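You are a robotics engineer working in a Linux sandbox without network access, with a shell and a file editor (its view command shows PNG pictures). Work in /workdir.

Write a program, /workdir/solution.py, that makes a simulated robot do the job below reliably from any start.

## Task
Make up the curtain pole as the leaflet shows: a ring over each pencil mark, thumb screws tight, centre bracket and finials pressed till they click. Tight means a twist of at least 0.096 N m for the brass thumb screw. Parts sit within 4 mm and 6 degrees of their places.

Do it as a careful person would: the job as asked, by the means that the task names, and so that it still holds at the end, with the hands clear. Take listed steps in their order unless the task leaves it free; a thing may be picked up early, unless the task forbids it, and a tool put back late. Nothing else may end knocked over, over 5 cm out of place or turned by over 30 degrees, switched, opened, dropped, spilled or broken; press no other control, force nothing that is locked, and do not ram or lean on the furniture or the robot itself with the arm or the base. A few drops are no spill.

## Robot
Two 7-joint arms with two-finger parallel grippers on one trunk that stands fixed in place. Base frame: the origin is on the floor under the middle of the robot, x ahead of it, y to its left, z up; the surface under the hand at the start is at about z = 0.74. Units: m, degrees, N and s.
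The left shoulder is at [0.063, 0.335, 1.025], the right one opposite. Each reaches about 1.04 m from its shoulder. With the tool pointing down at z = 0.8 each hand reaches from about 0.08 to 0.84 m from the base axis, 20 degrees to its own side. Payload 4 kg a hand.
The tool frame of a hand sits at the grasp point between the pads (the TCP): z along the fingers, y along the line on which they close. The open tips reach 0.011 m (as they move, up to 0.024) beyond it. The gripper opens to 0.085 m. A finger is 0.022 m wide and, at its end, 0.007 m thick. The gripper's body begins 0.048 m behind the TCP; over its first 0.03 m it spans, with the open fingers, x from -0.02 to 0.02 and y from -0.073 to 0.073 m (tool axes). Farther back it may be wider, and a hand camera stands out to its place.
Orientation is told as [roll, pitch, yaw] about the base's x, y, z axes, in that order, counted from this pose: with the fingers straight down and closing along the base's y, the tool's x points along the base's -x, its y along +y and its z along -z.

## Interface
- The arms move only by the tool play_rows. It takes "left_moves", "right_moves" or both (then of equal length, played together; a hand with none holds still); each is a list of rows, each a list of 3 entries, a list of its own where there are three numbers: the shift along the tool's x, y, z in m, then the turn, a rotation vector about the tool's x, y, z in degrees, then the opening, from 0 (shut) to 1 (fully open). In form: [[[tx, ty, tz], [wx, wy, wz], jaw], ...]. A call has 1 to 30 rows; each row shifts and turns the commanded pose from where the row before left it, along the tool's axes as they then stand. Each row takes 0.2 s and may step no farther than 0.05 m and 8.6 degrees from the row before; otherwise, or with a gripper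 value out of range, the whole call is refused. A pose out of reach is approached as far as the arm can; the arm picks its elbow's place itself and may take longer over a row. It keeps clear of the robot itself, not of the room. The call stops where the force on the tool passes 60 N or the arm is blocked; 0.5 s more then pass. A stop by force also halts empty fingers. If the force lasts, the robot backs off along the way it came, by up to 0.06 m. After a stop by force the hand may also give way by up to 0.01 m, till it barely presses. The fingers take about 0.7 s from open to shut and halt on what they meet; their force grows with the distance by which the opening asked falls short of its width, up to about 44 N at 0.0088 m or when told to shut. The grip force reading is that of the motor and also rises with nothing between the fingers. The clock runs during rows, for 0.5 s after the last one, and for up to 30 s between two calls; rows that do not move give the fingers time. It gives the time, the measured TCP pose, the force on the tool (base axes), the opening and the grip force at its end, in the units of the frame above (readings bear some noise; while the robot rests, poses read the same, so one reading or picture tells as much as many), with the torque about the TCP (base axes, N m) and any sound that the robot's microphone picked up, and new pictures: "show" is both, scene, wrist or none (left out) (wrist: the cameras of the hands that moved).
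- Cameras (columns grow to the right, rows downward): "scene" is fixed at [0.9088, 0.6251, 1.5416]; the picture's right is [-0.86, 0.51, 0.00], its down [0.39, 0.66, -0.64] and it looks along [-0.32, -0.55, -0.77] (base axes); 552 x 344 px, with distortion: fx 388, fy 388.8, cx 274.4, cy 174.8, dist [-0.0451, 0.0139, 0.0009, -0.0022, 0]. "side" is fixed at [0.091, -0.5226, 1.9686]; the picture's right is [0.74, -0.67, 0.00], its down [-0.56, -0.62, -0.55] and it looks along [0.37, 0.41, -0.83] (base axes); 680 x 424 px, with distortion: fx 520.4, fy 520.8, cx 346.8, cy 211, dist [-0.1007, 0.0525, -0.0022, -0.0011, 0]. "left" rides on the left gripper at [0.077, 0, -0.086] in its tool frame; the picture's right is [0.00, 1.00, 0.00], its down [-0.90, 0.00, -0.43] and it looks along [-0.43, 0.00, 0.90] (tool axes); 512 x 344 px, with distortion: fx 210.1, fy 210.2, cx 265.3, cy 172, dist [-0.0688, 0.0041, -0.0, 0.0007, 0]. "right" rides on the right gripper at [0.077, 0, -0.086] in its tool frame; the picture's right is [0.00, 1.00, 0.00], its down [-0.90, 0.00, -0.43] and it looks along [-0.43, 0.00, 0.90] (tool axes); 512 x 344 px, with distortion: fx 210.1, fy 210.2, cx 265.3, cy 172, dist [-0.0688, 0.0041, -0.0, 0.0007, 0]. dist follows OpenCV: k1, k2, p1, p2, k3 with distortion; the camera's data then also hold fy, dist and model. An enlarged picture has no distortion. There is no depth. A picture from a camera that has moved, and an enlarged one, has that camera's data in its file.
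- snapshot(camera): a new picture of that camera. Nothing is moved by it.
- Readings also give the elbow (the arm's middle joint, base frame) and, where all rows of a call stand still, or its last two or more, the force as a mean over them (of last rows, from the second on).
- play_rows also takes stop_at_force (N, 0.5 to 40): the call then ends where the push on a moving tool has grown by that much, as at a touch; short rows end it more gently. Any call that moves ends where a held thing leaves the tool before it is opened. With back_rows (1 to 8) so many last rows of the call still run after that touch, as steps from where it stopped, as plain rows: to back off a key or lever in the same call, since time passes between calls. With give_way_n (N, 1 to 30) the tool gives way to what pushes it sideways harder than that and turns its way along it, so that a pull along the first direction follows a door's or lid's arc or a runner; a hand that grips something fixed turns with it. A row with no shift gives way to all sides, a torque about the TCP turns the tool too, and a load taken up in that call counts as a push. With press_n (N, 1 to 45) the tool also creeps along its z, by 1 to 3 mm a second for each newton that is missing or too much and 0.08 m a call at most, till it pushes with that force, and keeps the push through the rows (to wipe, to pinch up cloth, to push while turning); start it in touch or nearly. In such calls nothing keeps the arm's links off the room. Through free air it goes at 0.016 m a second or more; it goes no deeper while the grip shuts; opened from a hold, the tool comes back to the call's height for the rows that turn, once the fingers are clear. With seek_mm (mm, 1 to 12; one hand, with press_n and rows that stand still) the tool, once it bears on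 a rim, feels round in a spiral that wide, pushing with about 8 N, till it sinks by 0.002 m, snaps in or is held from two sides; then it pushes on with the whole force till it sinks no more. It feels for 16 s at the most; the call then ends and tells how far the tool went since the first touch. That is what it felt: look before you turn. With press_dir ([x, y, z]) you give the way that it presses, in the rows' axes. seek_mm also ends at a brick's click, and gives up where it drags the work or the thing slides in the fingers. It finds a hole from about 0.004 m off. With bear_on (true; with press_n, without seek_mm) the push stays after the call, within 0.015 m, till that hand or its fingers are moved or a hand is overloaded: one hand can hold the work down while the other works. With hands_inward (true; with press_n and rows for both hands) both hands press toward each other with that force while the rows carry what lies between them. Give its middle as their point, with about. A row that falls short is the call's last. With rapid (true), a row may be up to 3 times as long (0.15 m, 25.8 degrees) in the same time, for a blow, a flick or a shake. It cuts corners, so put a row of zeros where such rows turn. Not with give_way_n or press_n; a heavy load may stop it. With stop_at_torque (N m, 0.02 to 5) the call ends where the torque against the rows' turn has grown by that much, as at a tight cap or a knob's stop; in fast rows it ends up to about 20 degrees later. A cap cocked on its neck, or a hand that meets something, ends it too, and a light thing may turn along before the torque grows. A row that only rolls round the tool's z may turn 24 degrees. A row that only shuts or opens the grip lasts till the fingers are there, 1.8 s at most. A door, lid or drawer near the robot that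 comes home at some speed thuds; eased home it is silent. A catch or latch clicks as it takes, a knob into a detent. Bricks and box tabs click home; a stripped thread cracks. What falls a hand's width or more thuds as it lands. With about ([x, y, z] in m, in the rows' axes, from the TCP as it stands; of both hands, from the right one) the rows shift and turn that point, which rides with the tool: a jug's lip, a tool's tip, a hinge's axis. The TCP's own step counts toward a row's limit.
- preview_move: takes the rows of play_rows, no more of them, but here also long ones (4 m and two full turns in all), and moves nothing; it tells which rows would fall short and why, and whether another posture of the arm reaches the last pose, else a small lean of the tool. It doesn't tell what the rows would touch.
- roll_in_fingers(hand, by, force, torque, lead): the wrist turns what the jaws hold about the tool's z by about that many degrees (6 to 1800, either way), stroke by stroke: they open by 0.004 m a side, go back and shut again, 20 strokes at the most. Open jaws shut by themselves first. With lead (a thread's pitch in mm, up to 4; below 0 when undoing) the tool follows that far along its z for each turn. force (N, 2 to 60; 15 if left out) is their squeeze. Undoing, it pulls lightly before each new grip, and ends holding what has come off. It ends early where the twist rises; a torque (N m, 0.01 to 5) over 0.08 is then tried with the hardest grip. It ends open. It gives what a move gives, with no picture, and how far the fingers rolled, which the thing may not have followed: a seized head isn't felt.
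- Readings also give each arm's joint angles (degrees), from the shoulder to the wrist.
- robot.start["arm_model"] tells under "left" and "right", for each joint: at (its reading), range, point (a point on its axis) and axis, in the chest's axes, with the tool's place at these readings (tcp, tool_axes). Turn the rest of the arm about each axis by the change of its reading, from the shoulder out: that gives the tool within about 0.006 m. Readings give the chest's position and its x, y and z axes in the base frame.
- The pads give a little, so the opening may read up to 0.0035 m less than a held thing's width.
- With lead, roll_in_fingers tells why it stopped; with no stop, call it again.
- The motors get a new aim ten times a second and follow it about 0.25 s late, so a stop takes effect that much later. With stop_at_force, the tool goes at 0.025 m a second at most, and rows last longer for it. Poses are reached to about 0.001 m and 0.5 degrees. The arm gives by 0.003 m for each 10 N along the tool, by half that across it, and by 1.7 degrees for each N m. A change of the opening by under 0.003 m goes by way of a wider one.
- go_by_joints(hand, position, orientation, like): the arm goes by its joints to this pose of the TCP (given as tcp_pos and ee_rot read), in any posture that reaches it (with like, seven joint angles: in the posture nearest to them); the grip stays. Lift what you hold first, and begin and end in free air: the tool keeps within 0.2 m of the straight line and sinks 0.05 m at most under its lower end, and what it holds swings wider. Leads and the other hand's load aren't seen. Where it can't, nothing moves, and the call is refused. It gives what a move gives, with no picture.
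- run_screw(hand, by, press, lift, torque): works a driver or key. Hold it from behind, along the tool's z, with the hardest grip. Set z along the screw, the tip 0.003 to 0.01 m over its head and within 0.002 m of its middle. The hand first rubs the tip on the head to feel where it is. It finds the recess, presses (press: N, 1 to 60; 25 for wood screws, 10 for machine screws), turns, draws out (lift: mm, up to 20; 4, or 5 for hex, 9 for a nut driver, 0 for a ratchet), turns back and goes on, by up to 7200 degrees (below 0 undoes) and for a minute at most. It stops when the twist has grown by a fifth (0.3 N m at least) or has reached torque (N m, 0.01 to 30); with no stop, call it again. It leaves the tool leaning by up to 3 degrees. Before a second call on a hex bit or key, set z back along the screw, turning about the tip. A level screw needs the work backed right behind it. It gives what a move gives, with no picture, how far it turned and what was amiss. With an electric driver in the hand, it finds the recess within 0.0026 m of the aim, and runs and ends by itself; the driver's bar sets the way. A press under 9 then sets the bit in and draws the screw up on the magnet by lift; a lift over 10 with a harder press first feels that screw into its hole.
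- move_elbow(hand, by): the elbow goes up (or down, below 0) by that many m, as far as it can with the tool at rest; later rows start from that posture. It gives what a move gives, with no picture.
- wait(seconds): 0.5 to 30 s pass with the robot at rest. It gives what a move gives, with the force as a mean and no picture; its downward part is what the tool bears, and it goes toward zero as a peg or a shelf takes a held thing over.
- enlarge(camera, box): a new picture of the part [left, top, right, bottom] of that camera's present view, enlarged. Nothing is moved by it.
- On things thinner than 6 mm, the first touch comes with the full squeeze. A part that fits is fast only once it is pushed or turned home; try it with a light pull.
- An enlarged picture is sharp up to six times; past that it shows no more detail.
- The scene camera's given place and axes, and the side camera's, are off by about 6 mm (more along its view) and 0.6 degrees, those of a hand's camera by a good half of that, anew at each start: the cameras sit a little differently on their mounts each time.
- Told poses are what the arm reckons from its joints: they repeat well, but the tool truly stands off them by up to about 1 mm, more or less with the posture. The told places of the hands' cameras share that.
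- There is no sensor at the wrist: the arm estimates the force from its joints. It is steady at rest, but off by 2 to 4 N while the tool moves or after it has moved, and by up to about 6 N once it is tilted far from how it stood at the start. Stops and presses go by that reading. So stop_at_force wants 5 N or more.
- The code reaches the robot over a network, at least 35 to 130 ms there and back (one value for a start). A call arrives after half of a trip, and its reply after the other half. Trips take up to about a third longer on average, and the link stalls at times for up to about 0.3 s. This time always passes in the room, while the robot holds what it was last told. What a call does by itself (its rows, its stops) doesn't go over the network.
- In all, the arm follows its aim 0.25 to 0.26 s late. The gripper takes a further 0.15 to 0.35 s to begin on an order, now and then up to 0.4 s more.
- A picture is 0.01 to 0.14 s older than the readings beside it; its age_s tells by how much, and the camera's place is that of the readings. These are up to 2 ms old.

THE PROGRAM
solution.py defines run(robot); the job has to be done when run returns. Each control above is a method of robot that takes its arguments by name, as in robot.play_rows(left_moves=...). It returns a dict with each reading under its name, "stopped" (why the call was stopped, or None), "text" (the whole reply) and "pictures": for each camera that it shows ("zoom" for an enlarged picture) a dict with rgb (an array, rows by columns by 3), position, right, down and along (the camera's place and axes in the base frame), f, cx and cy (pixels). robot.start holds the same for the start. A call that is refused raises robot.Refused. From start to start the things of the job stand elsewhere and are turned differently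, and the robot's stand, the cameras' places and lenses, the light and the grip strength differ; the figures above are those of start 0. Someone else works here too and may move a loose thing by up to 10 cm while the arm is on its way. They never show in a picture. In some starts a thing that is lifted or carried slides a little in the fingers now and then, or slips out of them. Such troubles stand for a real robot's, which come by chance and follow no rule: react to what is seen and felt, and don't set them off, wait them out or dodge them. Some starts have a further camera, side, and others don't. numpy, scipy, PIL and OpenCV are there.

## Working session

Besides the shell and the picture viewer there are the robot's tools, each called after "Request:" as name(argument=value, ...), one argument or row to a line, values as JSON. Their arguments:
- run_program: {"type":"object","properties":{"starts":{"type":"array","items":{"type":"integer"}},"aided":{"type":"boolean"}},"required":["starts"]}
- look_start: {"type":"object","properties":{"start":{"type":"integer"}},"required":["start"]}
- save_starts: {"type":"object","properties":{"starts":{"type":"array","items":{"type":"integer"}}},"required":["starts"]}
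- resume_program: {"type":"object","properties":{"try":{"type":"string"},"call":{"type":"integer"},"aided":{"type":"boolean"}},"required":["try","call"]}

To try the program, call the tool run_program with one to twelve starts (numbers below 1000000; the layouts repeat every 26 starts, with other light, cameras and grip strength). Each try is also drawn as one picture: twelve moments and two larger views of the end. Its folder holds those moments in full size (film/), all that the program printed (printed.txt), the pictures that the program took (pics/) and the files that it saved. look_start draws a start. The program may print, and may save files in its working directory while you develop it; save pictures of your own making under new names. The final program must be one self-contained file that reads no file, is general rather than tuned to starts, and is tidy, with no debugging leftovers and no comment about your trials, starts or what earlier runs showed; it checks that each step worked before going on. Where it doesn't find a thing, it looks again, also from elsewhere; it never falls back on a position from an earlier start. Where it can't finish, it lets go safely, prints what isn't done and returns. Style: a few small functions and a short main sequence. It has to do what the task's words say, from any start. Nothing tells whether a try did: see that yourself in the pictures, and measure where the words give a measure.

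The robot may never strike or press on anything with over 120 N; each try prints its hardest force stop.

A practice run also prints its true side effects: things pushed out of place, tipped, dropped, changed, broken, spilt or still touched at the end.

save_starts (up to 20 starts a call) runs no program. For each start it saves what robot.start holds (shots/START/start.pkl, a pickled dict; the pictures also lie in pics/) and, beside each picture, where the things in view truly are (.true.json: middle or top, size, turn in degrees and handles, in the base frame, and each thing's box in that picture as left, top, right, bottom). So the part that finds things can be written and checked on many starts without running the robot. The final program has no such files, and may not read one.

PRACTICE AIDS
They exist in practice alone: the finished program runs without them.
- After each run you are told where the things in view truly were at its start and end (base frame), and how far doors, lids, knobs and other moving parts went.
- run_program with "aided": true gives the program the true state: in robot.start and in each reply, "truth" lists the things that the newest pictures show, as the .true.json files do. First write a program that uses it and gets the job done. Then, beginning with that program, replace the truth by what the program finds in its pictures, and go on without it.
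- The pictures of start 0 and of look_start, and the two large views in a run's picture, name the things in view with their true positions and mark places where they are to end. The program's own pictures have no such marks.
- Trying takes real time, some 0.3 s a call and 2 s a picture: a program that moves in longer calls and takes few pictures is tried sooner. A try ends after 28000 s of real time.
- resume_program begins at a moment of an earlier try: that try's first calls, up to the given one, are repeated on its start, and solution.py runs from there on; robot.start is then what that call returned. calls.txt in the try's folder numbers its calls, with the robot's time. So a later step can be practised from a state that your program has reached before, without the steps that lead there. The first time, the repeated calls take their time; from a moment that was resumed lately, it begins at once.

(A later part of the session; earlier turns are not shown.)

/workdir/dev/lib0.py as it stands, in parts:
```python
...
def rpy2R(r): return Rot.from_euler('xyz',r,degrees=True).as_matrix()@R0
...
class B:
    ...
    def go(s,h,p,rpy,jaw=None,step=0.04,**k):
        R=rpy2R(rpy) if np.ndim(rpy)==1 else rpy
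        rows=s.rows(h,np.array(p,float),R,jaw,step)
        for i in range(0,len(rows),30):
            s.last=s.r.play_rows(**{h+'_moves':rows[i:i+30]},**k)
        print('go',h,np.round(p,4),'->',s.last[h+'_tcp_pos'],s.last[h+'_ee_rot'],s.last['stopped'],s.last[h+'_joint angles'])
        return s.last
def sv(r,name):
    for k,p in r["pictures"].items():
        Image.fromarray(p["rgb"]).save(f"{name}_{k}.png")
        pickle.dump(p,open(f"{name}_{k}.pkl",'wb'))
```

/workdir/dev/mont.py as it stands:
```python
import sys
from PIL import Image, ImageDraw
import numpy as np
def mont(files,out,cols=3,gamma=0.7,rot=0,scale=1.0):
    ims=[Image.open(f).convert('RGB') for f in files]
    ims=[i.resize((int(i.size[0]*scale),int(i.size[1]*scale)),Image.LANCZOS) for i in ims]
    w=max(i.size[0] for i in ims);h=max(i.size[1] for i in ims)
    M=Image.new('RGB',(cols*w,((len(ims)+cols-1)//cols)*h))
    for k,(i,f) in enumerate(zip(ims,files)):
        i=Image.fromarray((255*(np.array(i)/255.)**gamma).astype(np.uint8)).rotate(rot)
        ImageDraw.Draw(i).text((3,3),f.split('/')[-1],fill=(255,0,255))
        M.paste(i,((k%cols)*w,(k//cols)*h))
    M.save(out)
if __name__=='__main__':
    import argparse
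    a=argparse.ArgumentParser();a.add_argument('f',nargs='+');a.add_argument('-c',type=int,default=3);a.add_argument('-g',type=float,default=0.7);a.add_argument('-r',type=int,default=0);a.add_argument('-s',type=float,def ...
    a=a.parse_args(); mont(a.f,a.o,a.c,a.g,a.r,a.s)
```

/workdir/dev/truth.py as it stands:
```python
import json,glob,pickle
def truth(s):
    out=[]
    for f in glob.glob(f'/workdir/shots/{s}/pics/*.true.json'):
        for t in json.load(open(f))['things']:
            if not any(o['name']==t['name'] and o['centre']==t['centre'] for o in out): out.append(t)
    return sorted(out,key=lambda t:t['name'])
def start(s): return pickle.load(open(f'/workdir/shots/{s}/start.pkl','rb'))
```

View /workdir/pics/m.png

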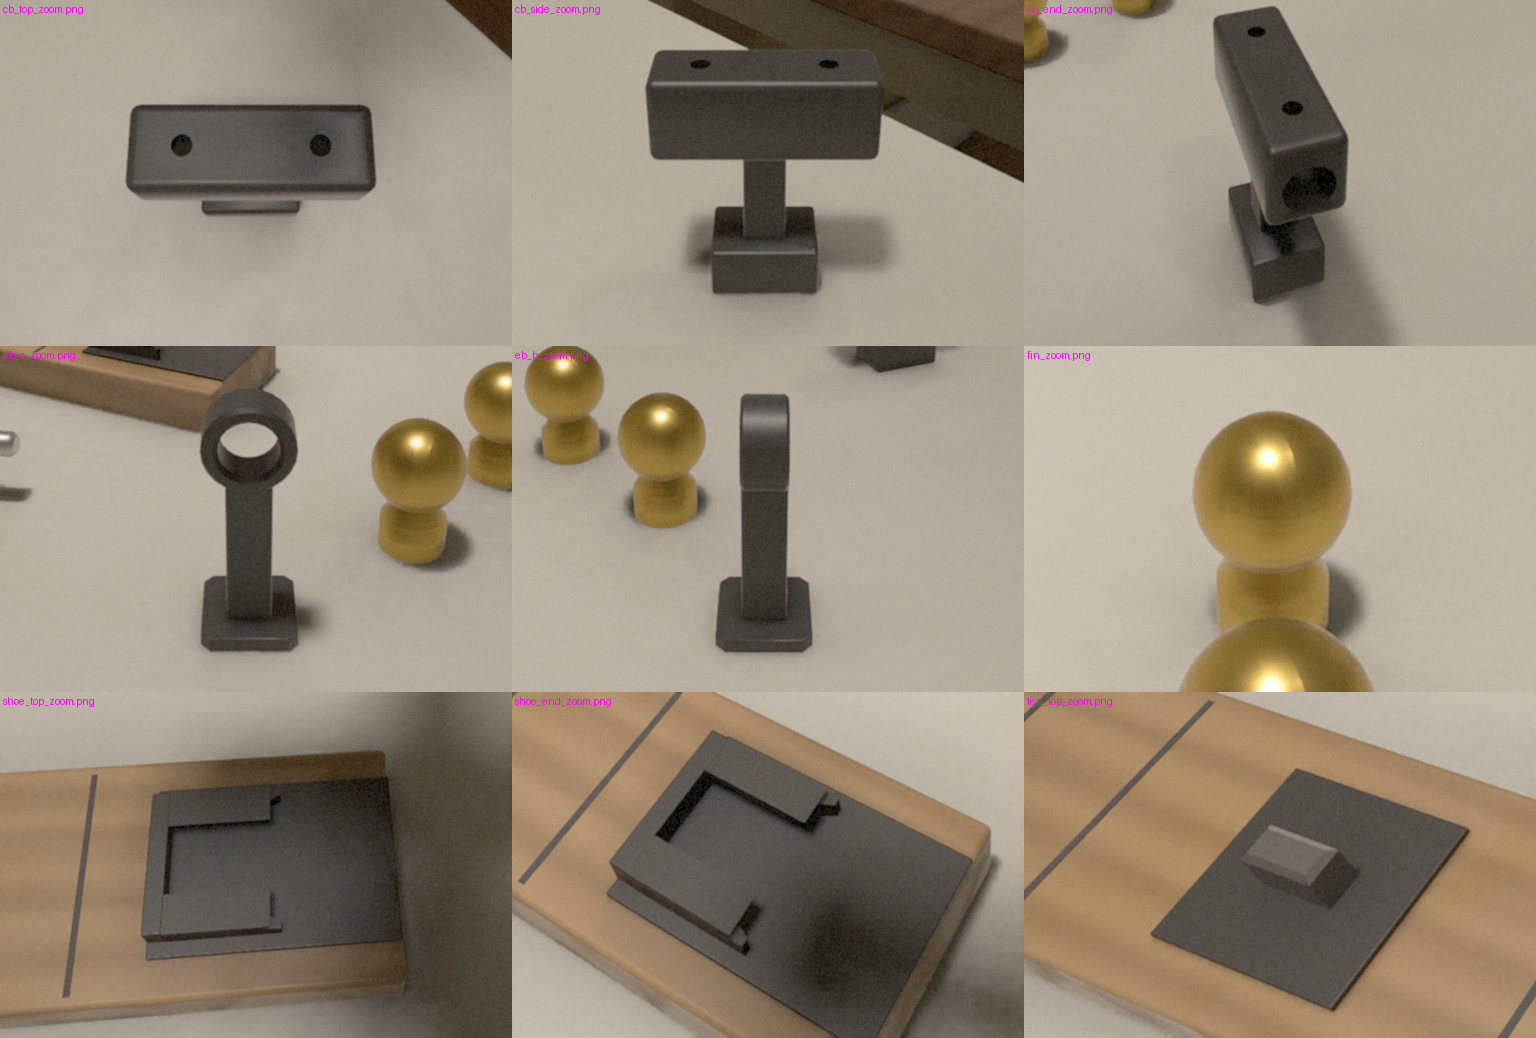

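View /workdir/pics/m2.png

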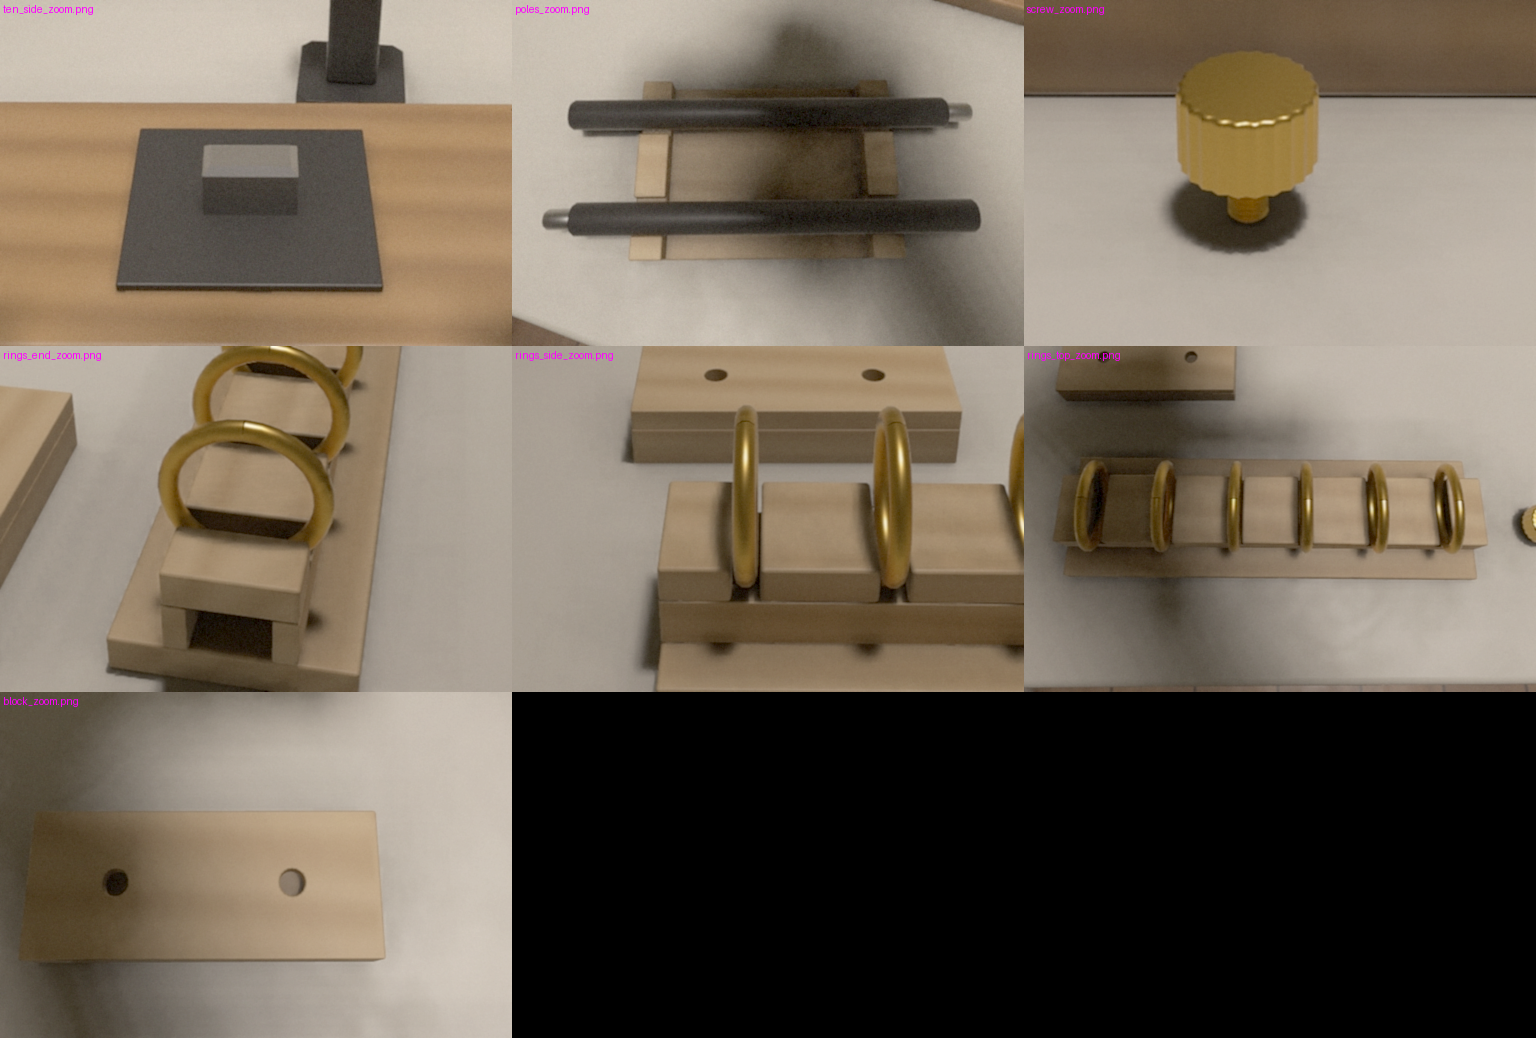

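```bash
cd /workdir; cat dev/lib0.py > solution.py; cat >> solution.py <<'EOF'
def tr(robot,names):
    r=robot.snapshot(camera='side')
    return [(t['name'],t['centre'],t['yaw'],t['tilt']) for t in r['truth'] if any(n in t['name'] for n in names)]
def pr(r,h='left'): print(r['time_s'],r[h+'_tcp_pos'],r[h+'_ee_rot'],r[h+'_wrist_force'],r[h+'_ft_torque'],r[h+'_finger_gap'],r[h+'_grip_force'],r['stopped'])
def run(robot):
    b=B(robot)
    R=rpy2R([0,40,180])
    print(np.round(R,2))
    r=robot.preview_move(left_moves=[[[0,0,0],[0,0,-170],1]]); print(r['text']); print(r.keys())
    r=robot.preview_move(left_moves=[[[0,0,0],[0,0,170],1]]); print(r['text'])
    b.last=robot.go_by_joints(hand='left',position=[0.62,0.2,0.95],orientation=[0,40,180]); print(b.last['text'])
    for i in range(3):
        b.last=robot.play_rows(left_moves=[[[0,0,0],[0,0,0],0]]); pr(b.last)
    for i in range(5):
        b.last=robot.play_rows(left_moves=[[[0,0.0003,0],[0,0,0],0]]); pr(b.last)
    for i in range(5):
        b.last=robot.play_rows(left_moves=[[[0,-0.0003,0],[0,0,0],0]]); pr(b.last)
    b.jaw['left']=0
    b.go('left',[0.71,0.14,0.85],R)
    b.go('left',[0.71,0.14,0.772],R)
    pr(robot.wait(seconds=0.5))
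    for i in range(8):
        b.go('left',[0.72+0.005*i,0.14,0.772],R); pr(b.last)
    print(tr(robot,['batten']))
    b.go('left',[0.71,0.14,0.772],R)
    b.go('left',[0.65,0.14,0.9],R)
    sv(robot.snapshot(camera='left'),'l')
    sv(robot.snapshot(camera='scene'),'s')
    sv(robot.enlarge(camera='scene',box=[200,100,400,260]),'sz')
EOF
```

```text
(no output)
```

Request:
run_program(
  starts=[0],
  aided=true,
)

```text
start 0: the program ran to its end; ended at 29 s after 33 calls; force stops 0; side effects: none; picture: runs/007_start0/film.png
truly, at the start (base frame, m): oak batten middle [0.783, 0.087, 0.758], turned -91.0 degrees; half pole middle [0.586, -0.022, 0.764], turned -162.0 degrees; end bracket middle [0.855, 0.058, 0.779], turned -6.0 degrees; half pole middle [0.637, -0.011, 0.764], turned -162.0 degrees; end bracket middle [0.644, -0.224, 0.779], turned 24.0 degrees; brass curtain ring middle [0.585, 0.444, 0.778], turned -91.0 degrees; brass curtain ring middle [0.584, 0.41, 0.778], turned -91.0 degrees; brass curtain ring middle [0.584, 0.376, 0.778], turned -91.0 degrees; brass curtain ring middle [0.583, 0.342, 0.778], turned -91.0 degrees; brass curtain ring middle [0.583, 0.308, 0.778], turned -91.0 degrees; brass curtain ring middle [0.582, 0.274, 0.778], turned -91.0 degrees; centre bracket middle [0.661, -0.435, 0.781], turned -133.0 degrees; brass thumb screw middle [0.578, 0.217, 0.751], turned 67.0 degrees; brass ball finial middle [0.704, -0.262, 0.765], turned -95.0 degrees; brass thumb screw middle [0.716, 0.28, 0.751], turned 172.0 degrees; brass ball finial middle [0.764, -0.284, 0.765], turned 104.0 degrees
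truly, at the end (base frame, m): oak batten middle [0.811, 0.085, 0.758], turned -96.0 degrees; half pole middle [0.586, -0.022, 0.764], turned -162.0 degrees; end bracket middle [0.861, 0.057, 0.779], turned -6.0 degrees; half pole middle [0.637, -0.011, 0.764], turned -162.0 degrees; end bracket middle [0.644, -0.224, 0.779], turned 24.0 degrees; brass curtain ring middle [0.585, 0.444, 0.778], turned -91.0 degrees; brass curtain ring middle [0.584, 0.41, 0.778], turned -91.0 degrees; brass curtain ring middle [0.584, 0.376, 0.778], turned -91.0 degrees; brass curtain ring middle [0.583, 0.342, 0.778], turned -91.0 degrees; brass curtain ring middle [0.583, 0.308, 0.778], turned -91.0 degrees; brass curtain ring middle [0.582, 0.274, 0.778], turned -91.0 degrees; centre bracket middle [0.661, -0.435, 0.781], turned -133.0 degrees; brass thumb screw middle [0.578, 0.217, 0.751], turned 67.0 degrees; brass ball finial middle [0.704, -0.262, 0.765], turned -95.0 degrees; brass thumb screw middle [0.716, 0.28, 0.751], turned 172.0 degrees; brass ball finial middle [0.764, -0.284, 0.765], turned 104.0 degrees
] [2.7, 2.0, 0.1] [-0.07, 0.43, -0.09] 0.0 35.4 None
go left [0.71 0.14 0.85] -> [0.7104, 0.1395, 0.85] [0.5, 39.9, -179.5] None [35.2, 44.5, 19.9, 97.4, 34.2, 3.5, -59.2]
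go left [0.71  0.14  0.772] -> [0.7096, 0.141, 0.7721] [-0.2, 39.8, 179.5] None [41.1, 55.3, 29.8, 98.7, 37.3, -8.1, -69.2]
19.8 [0.7094, 0.1404, 0.7725] [-0.2, 39.9, 179.5] [1.6, 1.1, -1.3] [-0.19, 0.19, 0.05] 0.0 35.4 None
go left [0.72  0.14  0.772] -> [0.7203, 0.1391, 0.772] [0.1, 40.3, -179.8] None [40.2, 56.0, 28.9, 96.7, 37.2, -7.1, -69.3]
20.6 [0.7203, 0.1391, 0.772] [0.1, 40.3, -179.8] [2.0, 2.4, 0.0] [-0.14, 0.4, -0.22] 0.0 35.3 None
go left [0.725 0.14  0.772] -> [0.7243, 0.1402, 0.7715] [-0.2, 39.8, 179.9] None [38.7, 55.8, 27.1, 95.4, 38.1, -5.4, -69.0]
21.4 [0.7243, 0.1402, 0.7715] [-0.2, 39.8, 179.9] [-2.4, 1.7, -1.3] [-0.12, 0.02, -0.17] 0.0 35.2 None
go left [0.73  0.14  0.772] -> [0.7302, 0.1404, 0.7728] [0.1, 40.2, -179.8] None [38.1, 56.0, 26.7, 94.6, 38.2, -5.4, -68.9]
22.2 [0.7302, 0.1404, 0.7728] [0.1, 40.2, -179.8] [-2.5, 1.6, -1.9] [-0.1, -0.06, -0.07] 0.0 35.5 None
go left [0.735 0.14  0.772] -> [0.7348, 0.1401, 0.7721] [0.1, 40.2, -179.8] None [37.4, 56.2, 26.0, 93.7, 38.4, -4.8, -68.7]
23.0 [0.7348, 0.1401, 0.7721] [0.1, 40.2, -179.8] [-0.5, 3.5, 0.8] [-0.31, 0.41, -0.21] 0.0 35.1 None
go left [0.74  0.14  0.772] -> [0.7398, 0.1393, 0.7714] [-0.3, 39.7, 179.4] None [35.5, 56.1, 23.6, 92.1, 39.6, -3.0, -68.0]
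23.8 [0.7398, 0.1393, 0.7714] [-0.3, 39.7, 179.4] [-2.3, 2.8, -1.6] [-0.09, 0.14, -0.09] 0.0 35.1 None
go left [0.745 0.14  0.772] -> [0.7454, 0.14, 0.7727] [0.1, 40.2, -179.9] None [35.3, 56.4, 23.7, 91.4, 39.3, -3.0, -68.1]
24.7 [0.7454, 0.14, 0.7727] [0.1, 40.2, -179.9] [-1.9, 0.7, -1.6] [-0.06, -0.05, 0.0] 0.0 35.5 None
go left [0.75  0.14  0.772] -> [0.7497, 0.1403, 0.7716] [0.1, 40.1, -179.9] None [34.6, 56.7, 22.9, 90.4, 39.5, -2.3, -67.9]
25.5 [0.7497, 0.1403, 0.7716] [0.1, 40.1, -179.9] [0.5, 4.7, -0.3] [-0.46, 0.36, -0.24] 0.0 35.2 None
go left [0.755 0.14  0.772] -> [0.7553, 0.1403, 0.7719] [0.1, 40.1, -179.9] None [33.5, 56.9, 21.6, 89.1, 39.9, -1.2, -67.5]
26.3 [0.7553, 0.1403, 0.7719] [0.1, 40.1, -179.9] [-2.2, 2.3, 1.1] [-0.07, 0.41, 0.01] 0.0 35.6 None
[('oak batten', [0.811, 0.085, 0.758], -96.0, 0)]
go left [0.71  0.14  0.772] -> [0.7106, 0.1399, 0.773] [-0.2, 39.7, 179.9] None [40.8, 55.2, 29.0, 98.2, 36.1, -7.0, -68.1]
go left [0.65 0.14 0.9 ] -> [0.649, 0.14, 0.8992] [-0.1, 40.0, 180.0] None [42.5, 34.6, 24.3, 107.1, 37.7, 5.3, -63.1]
```

```bash
cd /workdir/runs/007_start0; head -52 printed.txt; python3 /workdir/dev/mont.py l_left.png s_scene.png sz_zoom.png
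```

```text
[[ 0.77 -0.    0.64]
 [-0.   -1.   -0.  ]
 [ 0.64  0.   -0.77]]
left hand would fall short: row 1 (row 1: joint 6, 7 at its end (1 is at the shoulder); short by 0.001 m and 113.0 degrees; another posture of the arm reaches the last pose)
dict_keys(['stopped', 'text', 'left hand would fall short', 'truth', 'pictures'])
every row is in reach
time_s: 5.2
left_tcp_pos: [0.6202, 0.1998, 0.9503]
left_ee_rot: [-0.3, 40.0, 179.8]
left_wrist_force: [1.6, 3.5, -2.1]
left_ft_torque: [-0.37, 0.25, -0.19]
left_finger_gap: 0.085
left_grip_force: 0.2
left_joint angles: [33.7, 23.4, 18.6, 113.2, 38.4, 8.2, -55.4]
left_elbow: [0.2031, 0.2411, 1.4101]
right_tcp_pos: [0.5153, -0.1721, 0.9884]
right_ee_rot: [0.0, 0.0, 0.0]
right_wrist_force: [0.0, -0.2, -0.2]
right_ft_torque: [-0.14, 0.06, -0.04]
right_finger_gap: 0.085
right_grip_force: 0.0
right_joint angles: [-7.2, 32.8, -44.0, 82.1, 23.0, 74.3, 141.5]
right_elbow: [0.282, -0.365, 1.3809]
chest position: [-0.0002, -0.0, 1.0247]
chest axes: [[1.0, 0.0, 0.0], [0.0, 1.0, 0.0], [0.0, 0.0, 1.0]]
6.8 [0.6202, 0.2, 0.95] [-0.2, 40.0, 179.9] [1.6, 3.2, -2.2] [-0.26, 0.28, -0.18] 0.0 35.4 None
7.6 [0.6202, 0.2, 0.95] [-0.2, 40.0, 179.9] [1.8, 2.9, -1.9] [-0.24, 0.33, -0.12] 0.0 35.4 None
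8.4 [0.6202, 0.2, 0.95] [-0.2, 40.0, 179.9] [1.6, 3.7, -1.6] [-0.32, 0.35, -0.2] 0.0 35.4 None
9.2 [0.6202, 0.2, 0.95] [-0.2, 40.0, 179.9] [1.5, 3.9, -1.9] [-0.35, 0.35, -0.23] 0.0 35.3 None
9.9 [0.6202, 0.2, 0.95] [-0.2, 40.0, 179.9] [1.3, 3.4, -1.9] [-0.3, 0.31, -0.17] 0.0 35.5 None
10.7 [0.6194, 0.1991, 0.9497] [-0.3, 40.0, 179.9] [-0.4, 2.2, -0.2] [-0.16, 0.25, -0.05] 0.0 35.0 None
11.5 [0.6195, 0.1991, 0.9497] [-0.3, 40.0, 179.9] [-0.1, 2.8, -0.2] [-0.24, 0.24, -0.1] 0.0 35.9 None
12.3 [0.6205, 0.1989, 0.9498] [-0.3, 40.0, 179.9] [-0.2, 3.5, -0.5] [-0.29, 0.14, -0.16] 0.0 35.4 None
13.1 [0.6204, 0.1988, 0.9497] [-0.3, 40.0, 179.9] [0.4, 3.3, -0.7] [-0.29, 0.16, -0.12] 0.0 35.5 None
13.9 [0.6204, 0.1988, 0.9498] [-0.3, 40.0, 179.9] [0.7, 2.9, -0.9] [-0.23, 0.18, -0.12] 0.0 35.2 None
14.7 [0.6195, 0.1989, 0.9496] [-0.3, 40.0, 179.9] [3.7, 3.2, -1.4] [-0.31, 0.42, -0.14] 0.0 36.2 None
15.5 [0.62, 0.1999, 0.9501] [-0.2, 40.0, 179.9] [2.6, 1.6, -0.5] [-0.02, 0.37, -0.03] 0.0 35.6 None
16.2 [0.6199, 0.1999, 0.9501] [-0.3, 40.0, 179.9] [2.7, 2.0, 0.1] [-0.07, 0.43, -0.09] 0.0 35.4 None
go left [0.71 0.14 0.85] -> [0.7104, 0.1395, 0.85] [0.5, 39.9, -179.5] None [35.2, 44.5, 19.9, 97.4, 34.2, 3.5, -59.2]
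go left [0.71  0.14  0.772] -> [0.7096, 0.141, 0.7721] [-0.2, 39.8, 179.5] None [41.1, 55.3, 29.8, 98.7, 37.3, -8.1, -69.2]
19.8 [0.7094, 0.1404, 0.7725] [-0.2, 39.9, 179.5] [1.6, 1.1, -1.3] [-0.19, 0.19, 0.05] 0.0 35.4 None
go left [0.72  0.14  0.772] -> [0.7203, 0.1391, 0.772] [0.1, 40.3, -179.8] None [40.2, 56.0, 28.9, 96.7, 37.2, -7.1, -69.3]
20.6 [0.7203, 0.1391, 0.772] [0.1, 40.3, -179.8] [2.0, 2.4, 0.0] [-0.14, 0.4, -0.22] 0.0 35.3 None
go left [0.725 0.14  0.772] -> [0.7243, 0.1402, 0.7715] [-0.2, 39.8, 179.9] None [38.7, 55.8, 27.1, 95.4, 38.1, -5.4, -69.0]
21.4 [0.7243, 0.1402, 0.7715] [-0.2, 39.8, 179.9] [-2.4, 1.7, -1.3] [-0.12, 0.02, -0.17] 0.0 35.2 None
go left [0.73  0.14  0.772] -> [0.7302, 0.1404, 0.7728] [0.1, 40.2, -179.8] None [38.1, 56.0, 26.7, 94.6, 38.2, -5.4, -68.9]
22.2 [0.7302, 0.1404, 0.7728] [0.1, 40.2, -179.8] [-2.5, 1.6, -1.9] [-0.1, -0.06, -0.07] 0.0 35.5 None
go left [0.735 0.14  0.772] -> [0.7348, 0.1401, 0.7721] [0.1, 40.2, -179.8] None [37.4, 56.2, 26.0, 93.7, 38.4, -4.8, -68.7]
23.0 [0.7348, 0.1401, 0.7721] [0.1, 40.2, -179.8] [-0.5, 3.5, 0.8] [-0.31, 0.41, -0.21] 0.0 35.1 None
go left [0.74  0.14  0.772] -> [0.7398, 0.1393, 0.7714] [-0.3, 39.7, 179.4] None [35.5, 56.1, 23.6, 92.1, 39.6, -3.0, -68.0]
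23.8 [0.7398, 0.1393, 0.7714] [-0.3, 39.7, 179.4] [-2.3, 2.8, -1.6] [-0.09, 0.14, -0.09] 0.0 35.1 None
go left [0.745 0.14  0.772] -> [0.7454, 0.14, 0.7727] [0.1, 40.2, -179.9] None [35.3, 56.4, 23.7, 91.4, 39.3, -3.0, -68.1]
```

View /workdir/pics/m.png

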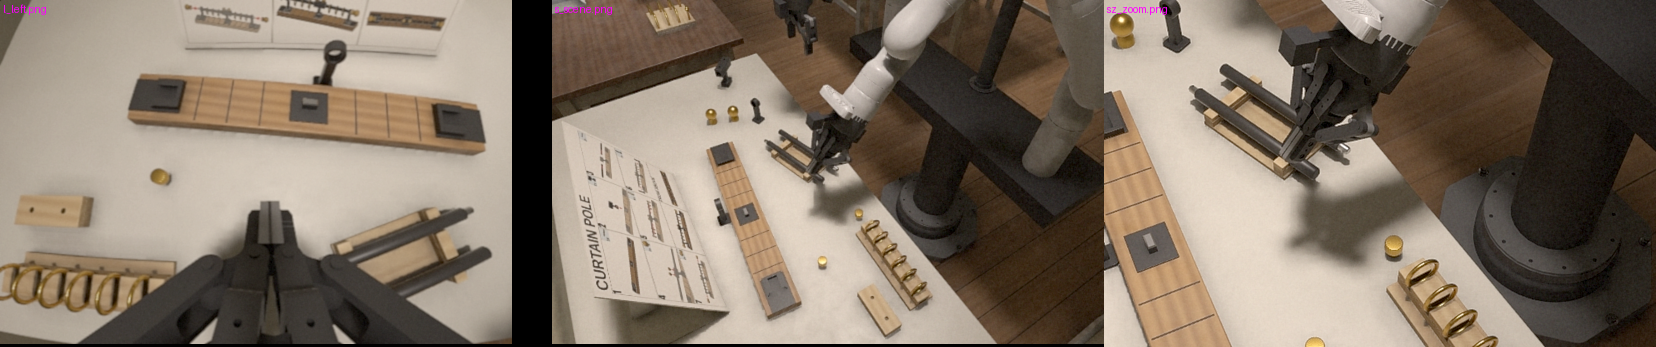

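```bash
cd /workdir/dev; cat > /tmp/k.py <<'EOF'
import sys; sys.path.insert(0,'/workdir/dev')
from truth import *
import numpy as np
from scipy.spatial.transform import Rotation as Rot
np.set_printoptions(precision=4,suppress=True,linewidth=150)
for s in (0,5,13):
  for h in ('left','right'):
    m=start(s)['arm_model'][h]
    P=np.array(m['point']);A=np.array(m['axis']);tcp=np.array(m['tcp']);T=np.array(m['tool_axes']).T
    for i in range(6,-1,-1):
        R=Rot.from_rotvec(-A[i]/np.linalg.norm(A[i])*m['at'][i],degrees=True).as_matrix()
        P[i+1:]=(P[i+1:]-P[i])@R.T+P[i];A[i+1:]=A[i+1:]@R.T;tcp=R@(tcp-P[i])+P[i];T=R@T
    print(s,h,P.ravel(),tcp)
    if s==0: print(A.round(2).tolist(),T.round(2).tolist())
for s in range(0,26,3):
    p=start(s)['pictures']
    print(s,[(k,p[k]['f'],p[k]['fy'],p[k]['cx'],p[k]['cy'],p[k]['rgb'].shape[:2],p[k]['dist'][:2].tolist()) for k in ('left','right')], p['scene']['position'],p['scene']['f'],p['scene']['rgb'].shape)
EOF
python3 /tmp/k.py
```

```text
0 left [ 0.06    0.33   -0.1284  0.06    0.3354  0.      0.06    0.3417  0.2103  0.06    0.3354  0.4207  0.06    0.329   0.6291  0.0601  0.3288  0.7351
  0.0601  0.3286  0.9025] [0.0601 0.3287 1.0446]
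[[0.0, 0.0, -1.0], [-0.0, 1.0, 0.0], [0.0, -0.0, 1.0], [-0.0, 1.0, -0.0], [0.0, -0.0, 1.0], [0.0, 1.0, 0.0], [0.0, -0.0, 1.0]] [[-1.0, -0.0, 0.0], [-0.0, -1.0, -0.0], [0.0, -0.0, 1.0]]
0 right [ 0.06   -0.33   -0.1284  0.06   -0.3353 -0.      0.06   -0.3417  0.2104  0.06   -0.3354  0.4208  0.06   -0.329   0.6292  0.0599 -0.3288  0.7351
  0.06   -0.3286  0.9026] [ 0.06   -0.3286  1.0446]
[[0.0, 0.0, 1.0], [-0.0, 1.0, 0.0], [-0.0, -0.0, -1.0], [-0.0, 1.0, -0.0], [0.0, -0.0, -1.0], [-0.0, 1.0, -0.0], [0.0, -0.0, -1.0]] [[-1.0, 0.0, -0.0], [-0.0, -1.0, 0.0], [-0.0, 0.0, 1.0]]
5 left [ 0.06    0.33   -0.1284  0.06    0.3354  0.      0.06    0.3417  0.2104  0.06    0.3354  0.4207  0.06    0.3291  0.6292  0.0599  0.3289  0.7351
  0.0599  0.3287  0.9026] [0.0599 0.3287 1.0446]
5 right [ 0.06   -0.33   -0.1284  0.06   -0.3353 -0.      0.06   -0.3418  0.2104  0.06   -0.3354  0.4208  0.06   -0.329   0.6293  0.06   -0.3288  0.7351
  0.0599 -0.3287  0.9026] [ 0.0599 -0.3287  1.0446]
13 left [ 0.06    0.33   -0.1284  0.06    0.3354  0.      0.06    0.3418  0.2104  0.06    0.3354  0.4208  0.06    0.329   0.6292  0.0599  0.3288  0.7351
  0.06    0.3286  0.9026] [0.0601 0.3285 1.0446]
13 right [ 0.06   -0.33   -0.1284  0.06   -0.3354 -0.      0.0601 -0.3418  0.2104  0.0601 -0.3353  0.4207  0.0601 -0.329   0.6291  0.0602 -0.3288  0.735
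  0.0602 -0.3287  0.9024] [ 0.0603 -0.3287  1.0445]
0 [('left', 210.1, 210.2, 265.3, 172.0, (344, 512), [-0.0688, 0.0041]), ('right', 210.1, 210.2, 265.3, 172.0, (344, 512), [-0.0688, 0.0041])] [0.9088 0.6251 1.5416] 388.0 (344, 552, 3)
3 [('left', 210.1, 210.2, 265.3, 172.0, (344, 512), [-0.0688, 0.0041]), ('right', 210.1, 210.2, 265.3, 172.0, (344, 512), [-0.0688, 0.0041])] [ 0.5741 -0.9815  1.5054] 315.0 (344, 552, 3)
6 [('left', 210.1, 210.2, 265.3, 172.0, (344, 512), [-0.0688, 0.0041]), ('right', 210.1, 210.2, 265.3, 172.0, (344, 512), [-0.0688, 0.0041])] [ 0.554  -0.8588  1.4915] 346.3 (344, 552, 3)
9 [('left', 210.1, 210.2, 265.3, 172.0, (344, 512), [-0.0688, 0.0041]), ('right', 210.1, 210.2, 265.3, 172.0, (344, 512), [-0.0688, 0.0041])] [0.4565 0.4681 1.6444] 337.9 (344, 552, 3)
12 [('left', 210.1, 210.2, 265.3, 172.0, (344, 512), [-0.0688, 0.0041]), ('right', 210.1, 210.2, 265.3, 172.0, (344, 512), [-0.0688, 0.0041])] [1.0839 0.3373 1.5667] 414.2 (344, 552, 3)
15 [('left', 210.1, 210.2, 265.3, 172.0, (344, 512), [-0.0688, 0.0041]), ('right', 210.1, 210.2, 265.3, 172.0, (344, 512), [-0.0688, 0.0041])] [-0.0446 -1.3231  1.7995] 447.0 (344, 552, 3)
18 [('left', 210.1, 210.2, 265.3, 172.0, (344, 512), [-0.0688, 0.0041]), ('right', 210.1, 210.2, 265.3, 172.0, (344, 512), [-0.0688, 0.0041])] [ 0.6449 -0.8868  1.3817] 358.4 (344, 552, 3)
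21 [('left', 210.1, 210.2, 265.3, 172.0, (344, 512), [-0.0688, 0.0041]), ('right', 210.1, 210.2, 265.3, 172.0, (344, 512), [-0.0688, 0.0041])] [0.9472 0.5569 1.5768] 333.9 (344, 552, 3)
24 [('left', 210.1, 210.2, 265.3, 172.0, (344, 512), [-0.0688, 0.0041]), ('right', 210.1, 210.2, 265.3, 172.0, (344, 512), [-0.0688, 0.0041])] [ 0.3517 -0.7143  1.4398] 369.7 (344, 552, 3)
```

```bash
cd /workdir/dev; cat > a_geom.py <<'EOF'
import itertools

import cv2
import numpy as np
from scipy import ndimage
from scipy.spatial.transform import Rotation

# ---------------------------------------------------------------- poses (4 x 4 matrices, metres and degrees)

X, Y, Z = np.eye(3)
TOOL_DOWN = np.diag([-1.0, 1.0, -1.0])


def unit(v):
    return v / np.maximum(np.linalg.norm(v, axis=-1, keepdims=True), 1e-12)


def pose(p=(0, 0, 0), R=np.eye(3)):
    T = np.eye(4)
    T[:3, :3], T[:3, 3] = R, p
    return T


def shift(x=0.0, y=0.0, z=0.0):
    return pose((x, y, z))


def turn(axis, degrees):
    return pose(R=Rotation.from_rotvec(np.asarray(axis) * degrees, degrees=True).as_matrix())


def twist(v):
    """Pose from a shift (m) and a rotation vector (rad)."""
    return pose(v[:3], Rotation.from_rotvec(v[3:]).as_matrix())


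def inv(T):
    return pose(-T[:3, :3].T @ T[:3, 3], T[:3, :3].T)


def apply(T, points):
    return np.asarray(points) @ T[:3, :3].T + T[:3, 3]


def standing(x, y, z, yaw=0.0):
    return shift(x, y, z) @ turn(Z, yaw)


def yaw_of(T):
    return np.degrees(np.arctan2(T[1, 0], T[0, 0]))


def rotvec(R):
    return Rotation.from_matrix(R[:3, :3]).as_rotvec(degrees=True)


def apart(A, B):
    """Distance and angle between two poses."""
    return np.linalg.norm(A[:3, 3] - B[:3, 3]), np.linalg.norm(rotvec(inv(A) @ B))


def angle(u, v):
    return np.degrees(np.arccos(np.clip(unit(u) @ unit(v), -1, 1)))


def between(A, B, s):
    """The pose a share s of the straight way from A to B."""
    R = A[:3, :3] @ Rotation.from_rotvec(s * rotvec(inv(A) @ B), degrees=True).as_matrix()
    return pose(A[:3, 3] + s * (B[:3, 3] - A[:3, 3]), R)


def leaning(heading, lean):
    """Tool orientation: camera uppermost, fingers leaning from straight down toward a heading."""
    return turn(Z, heading) @ turn(Y, -lean) @ turn(X, 180)


EOF
cat > b_kin.py <<'EOF'
# ---------------------------------------------------------------- arm kinematics

UPPER_ARM, FOREARM, WRIST_TO_TCP = 0.4207, 0.3143, 0.3095
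JOINT_LOW = np.array([-175, -126, -175, 2, -175, -117, -175.0])
JOINT_HIGH = np.array([175, 126, 175, 145, 175, 117, 175.0])
JOINT_SIGNS = {"left": np.array([-1, 1, 1, 1, 1, 1, 1]), "right": np.array([1, 1, -1, 1, -1, 1, -1])}
SHOULDERS = {"left": np.array([0.06, 0.33, 1.025]), "right": np.array([0.06, -0.33, 1.025])}
OUTWARD = {"left": 1, "right": -1}
SWIVELS = np.arange(-40.0, 81.0, 10.0)


def _spin(axis, a):
    R = np.zeros(a.shape + (3, 3))
    i, j = (axis + 1) % 3, (axis + 2) % 3
    R[..., axis, axis] = 1
    R[..., i, i] = R[..., j, j] = np.cos(a)
    R[..., j, i], R[..., i, j] = np.sin(a), -np.sin(a)
    return R


def forward(side, joints):
    """Elbows, wrists and tool poses for an array of joint angles."""
    a = np.radians(joints) * JOINT_SIGNS[side]
    R = _spin(2, a[..., 0]) @ _spin(1, a[..., 1])
    elbow = SHOULDERS[side] + UPPER_ARM * R[..., 2]
    R = R @ _spin(2, a[..., 2]) @ _spin(1, a[..., 3])
    wrist = elbow + FOREARM * R[..., 2]
    R = R @ _spin(2, a[..., 4]) @ _spin(1, a[..., 5]) @ _spin(2, a[..., 6] + np.pi)
    T = np.zeros(R.shape[:-2] + (4, 4))
    T[..., :3, :3], T[..., :3, 3], T[..., 3, 3] = R, wrist + WRIST_TO_TCP * R[..., 2], 1
    return elbow, wrist, T


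def postures(side, T):
    """Joint angles that reach T, for each swivel of the elbow and either bend of the wrist, and their strain."""
    wrist = T[:3, 3] - WRIST_TO_TCP * T[:3, 2] - SHOULDERS[side]
    d = np.linalg.norm(wrist)
    line = wrist / d
    along = min((UPPER_ARM ** 2 - FOREARM ** 2 + d * d) / (2 * d), UPPER_ARM - 1e-6)
    up = unit(Z - line * line[2])
    out = OUTWARD[side] * np.cross(up, line)
    s = np.radians(SWIVELS)[:, None]
    elbow = along * line + np.sqrt(UPPER_ARM ** 2 - along ** 2) * (np.cos(s) * up + np.sin(s) * out)
    a1, a2 = np.arctan2(elbow[:, 1], elbow[:, 0]), np.arccos(elbow[:, 2] / UPPER_ARM)
    R = _spin(2, a1) @ _spin(1, a2)
    fore = np.einsum("nji,nj->ni", R, unit(wrist - elbow))
    a3, a4 = np.arctan2(fore[:, 1], fore[:, 0]), np.arccos(np.clip(fore[:, 2], -1, 1))
    M = np.swapaxes(R @ _spin(2, a3) @ _spin(1, a4), 1, 2) @ T[:3, :3] @ np.diag([-1.0, -1, 1])
    a5, a6 = np.arctan2(M[:, 1, 2], M[:, 0, 2]), np.arccos(np.clip(M[:, 2, 2], -1, 1))
    a7 = np.arctan2(M[:, 2, 1], -M[:, 2, 0])
    a = np.vstack([np.c_[a1, a2, a3, a4, a5, a6, a7], np.c_[a1, a2, a3, a4, a5 + np.pi, -a6, a7 + np.pi]])
    joints = (np.degrees(a) * JOINT_SIGNS[side] + 180) % 360 - 180
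    margin = np.minimum(joints - JOINT_LOW, JOINT_HIGH - joints)
    strain = (np.clip(1 - margin / [40, 25, 40, 35, 50, 25, 60], 0, None) ** 2).sum(1) * 3
    strain += (np.tile(SWIVELS - 15, 2) / 60) ** 2
    strain[(margin < [5, 5, 5, 8, 8, 5, 12]).any(1) | (d > UPPER_ARM + FOREARM - 0.004)] = np.inf
    return joints, strain


def strain_at(side, T):
    return postures(side, T)[1].min()


EOF
cat a_geom.py b_kin.py > /tmp/kk.py; cat >> /tmp/kk.py <<'EOF'
import sys,time; sys.path.insert(0,'/workdir/dev')
from truth import *
np.set_printoptions(precision=3,suppress=True,linewidth=150)
s=start(0)
for h in ('left','right'):
    e,w,T=forward(h,np.array(s[h+'_joint angles'])); print(e,T[:3,3],s[h+'_tcp_pos'],T[:3,:3].ravel())
    q,c=postures(h,T); print(np.abs(forward(h,q)[2]-T).max())
print(leaning(0,40))
t=time.time()
for i in range(100): postures('left',T)
print((time.time()-t)*10,'ms')
# reach survey
for s in range(26):
    T=truth(s); b=[t for t in T if 'batten' in t['name']][0]
    head=(b['yaw']+90+90)%180-90
    B=standing(b['centre'][0],b['centre'][1],0.74,head)
    def leans(h,p,hd): return [l for l in range(0,90,5) if np.isfinite(strain_at(h,pose(p)@leaning(hd,l)))]
    def rg(l): return f'{l[0]}-{l[-1]}' if l else 'none'
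    out=f'{s} '
    for h in ('left','right'):
        o=OUTWARD[h]
        out+=f"{h[0]}: ctr {rg(leans(h,apply(B,[0,0,0.1]),head))} end {rg(leans(h,apply(B,[0,o*0.28,0.1]),head))} far {rg(leans(h,apply(B,[0,-o*0.28,0.1]),head))} | "
    rs=sorted([t for t in T if 'ring' in t['name']],key=lambda t:t['centre'][1])
    hd=rs[0]['yaw']+90
    out+=f"R ring3 {rg(leans('right',np.array(rs[2]['centre'])+[0,0,0.02],hd))} up {rg(leans('right',np.array(rs[2]['centre'])+[0,0,0.08],hd))} L ring6 {rg(leans('left',np.array(rs[5]['centre'])+[0,0,0.02],hd))} L ring4 {rg(leans('left',np.array(rs[3]['centre'])+[0,0,0.02],hd))}"
    print(out)
EOF
python3 /tmp/kk.py
```

```text
[0.297 0.199 1.347] [0.544 0.391 0.998] [0.5557, 0.3925, 0.9904] [-1.     0.002  0.001  0.002  1.     0.002 -0.001  0.002 -1.   ]
1.659263004771816e-15
[ 0.287 -0.359  1.378] [ 0.523 -0.171  0.983] [0.5153, -0.1721, 0.9884] [-1.     0.001 -0.001  0.001  1.    -0.001  0.001 -0.001 -1.   ]
1.3569874390828573e-15
[[ 0.766 -0.     0.643  0.   ]
 [ 0.    -1.    -0.     0.   ]
 [ 0.643  0.    -0.766  0.   ]
 [ 0.     0.     0.     1.   ]]
0.22112607955932617 ms
0 l: ctr 10-85 end 5-85 far 45-85 | r: ctr 30-85 end 5-85 far none | R ring3 55-75 up 55-85 L ring6 0-85 L ring4 0-85
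1 l: ctr 40-85 end 5-85 far none | r: ctr 5-85 end 5-85 far 30-85 | R ring3 0-85 up 0-85 L ring6 0-85 L ring4 0-85
2 l: ctr 30-85 end 5-85 far none | r: ctr 15-85 end 15-85 far 40-85 | R ring3 15-85 up 15-85 L ring6 0-85 L ring4 0-85
3 l: ctr 60-85 end 30-85 far none | r: ctr 15-85 end 10-85 far 45-85 | R ring3 5-85 up 5-85 L ring6 0-85 L ring4 0-85
4 l: ctr 15-85 end 5-85 far 75-75 | r: ctr 25-85 end 10-85 far none | R ring3 40-85 up 45-85 L ring6 0-85 L ring4 0-85
5 l: ctr 25-85 end 0-85 far none | r: ctr 10-85 end 15-85 far 30-85 | R ring3 20-85 up 20-85 L ring6 0-85 L ring4 0-85
6 l: ctr 20-85 end 0-85 far none | r: ctr 0-85 end 0-85 far 25-85 | R ring3 0-85 up 0-85 L ring6 0-85 L ring4 0-85
7 l: ctr 20-85 end 5-85 far none | r: ctr 20-85 end 5-85 far none | R ring3 20-85 up 25-85 L ring6 0-85 L ring4 0-85
8 l: ctr 20-85 end 10-85 far none | r: ctr 25-85 end 10-85 far none | R ring3 15-85 up 15-85 L ring6 0-85 L ring4 0-85
9 l: ctr 30-85 end 20-85 far none | r: ctr 15-85 end 0-85 far none | R ring3 20-85 up 20-85 L ring6 0-45 L ring4 0-85
10 l: ctr 55-85 end 15-85 far none | r: ctr 20-85 end 25-85 far 45-85 | R ring3 5-85 up 10-85 L ring6 0-85 L ring4 0-85
11 l: ctr 20-85 end 0-85 far none | r: ctr 10-85 end 10-85 far 30-85 | R ring3 10-85 up 10-85 L ring6 0-85 L ring4 0-85
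12 l: ctr 50-85 end 0-85 far none | r: ctr 10-85 end 20-85 far 20-85 | R ring3 5-85 up 10-85 L ring6 0-45 L ring4 0-45
13 l: ctr 50-85 end 25-85 far none | r: ctr 30-85 end 20-85 far none | R ring3 30-85 up 30-85 L ring6 0-85 L ring4 0-85
14 l: ctr 30-85 end 10-85 far none | r: ctr 15-85 end 10-85 far 55-85 | R ring3 0-85 up 0-85 L ring6 0-85 L ring4 0-85
15 l: ctr 30-85 end 20-85 far none | r: ctr 20-85 end 0-85 far none | R ring3 15-85 up 20-85 L ring6 0-85 L ring4 0-85
16 l: ctr 35-85 end 10-85 far none | r: ctr 10-85 end 5-85 far 40-85 | R ring3 5-85 up 5-85 L ring6 0-40 L ring4 0-85
17 l: ctr 20-85 end 0-85 far none | r: ctr 25-85 end 20-85 far 60-85 | R ring3 20-85 up 25-85 L ring6 0-40 L ring4 0-85
18 l: ctr 35-85 end 25-85 far none | r: ctr 15-85 end 0-85 far none | R ring3 15-85 up 15-85 L ring6 0-85 L ring4 0-85
19 l: ctr 30-85 end 10-85 far none | r: ctr 10-85 end 5-85 far 55-85 | R ring3 25-85 up 30-85 L ring6 0-85 L ring4 0-85
20 l: ctr 20-85 end 15-85 far 55-85 | r: ctr 20-85 end 0-85 far none | R ring3 0-85 up 0-85 L ring6 0-85 L ring4 0-85
21 l: ctr 20-85 end 5-85 far none | r: ctr 20-85 end 10-85 far none | R ring3 25-85 up 25-85 L ring6 0-85 L ring4 0-85
22 l: ctr 40-85 end 15-85 far none | r: ctr 25-85 end 20-85 far 70-85 | R ring3 10-85 up 15-85 L ring6 0-85 L ring4 0-85
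23 l: ctr 35-85 end 15-85 far none | r: ctr 25-85 end 15-85 far none | R ring3 40-85 up 40-85 L ring6 0-85 L ring4 0-85
24 l: ctr 35-85 end 10-85 far none | r: ctr 30-85 end 25-85 far 75-80 | R ring3 35-85 up 40-85 L ring6 0-85 L ring4 0-85
25 l: ctr 20-85 end 0-85 far none | r: ctr 15-85 end 5-85 far 50-85 | R ring3 20-85 up 20-85 L ring6 0-85 L ring4 0-85
```

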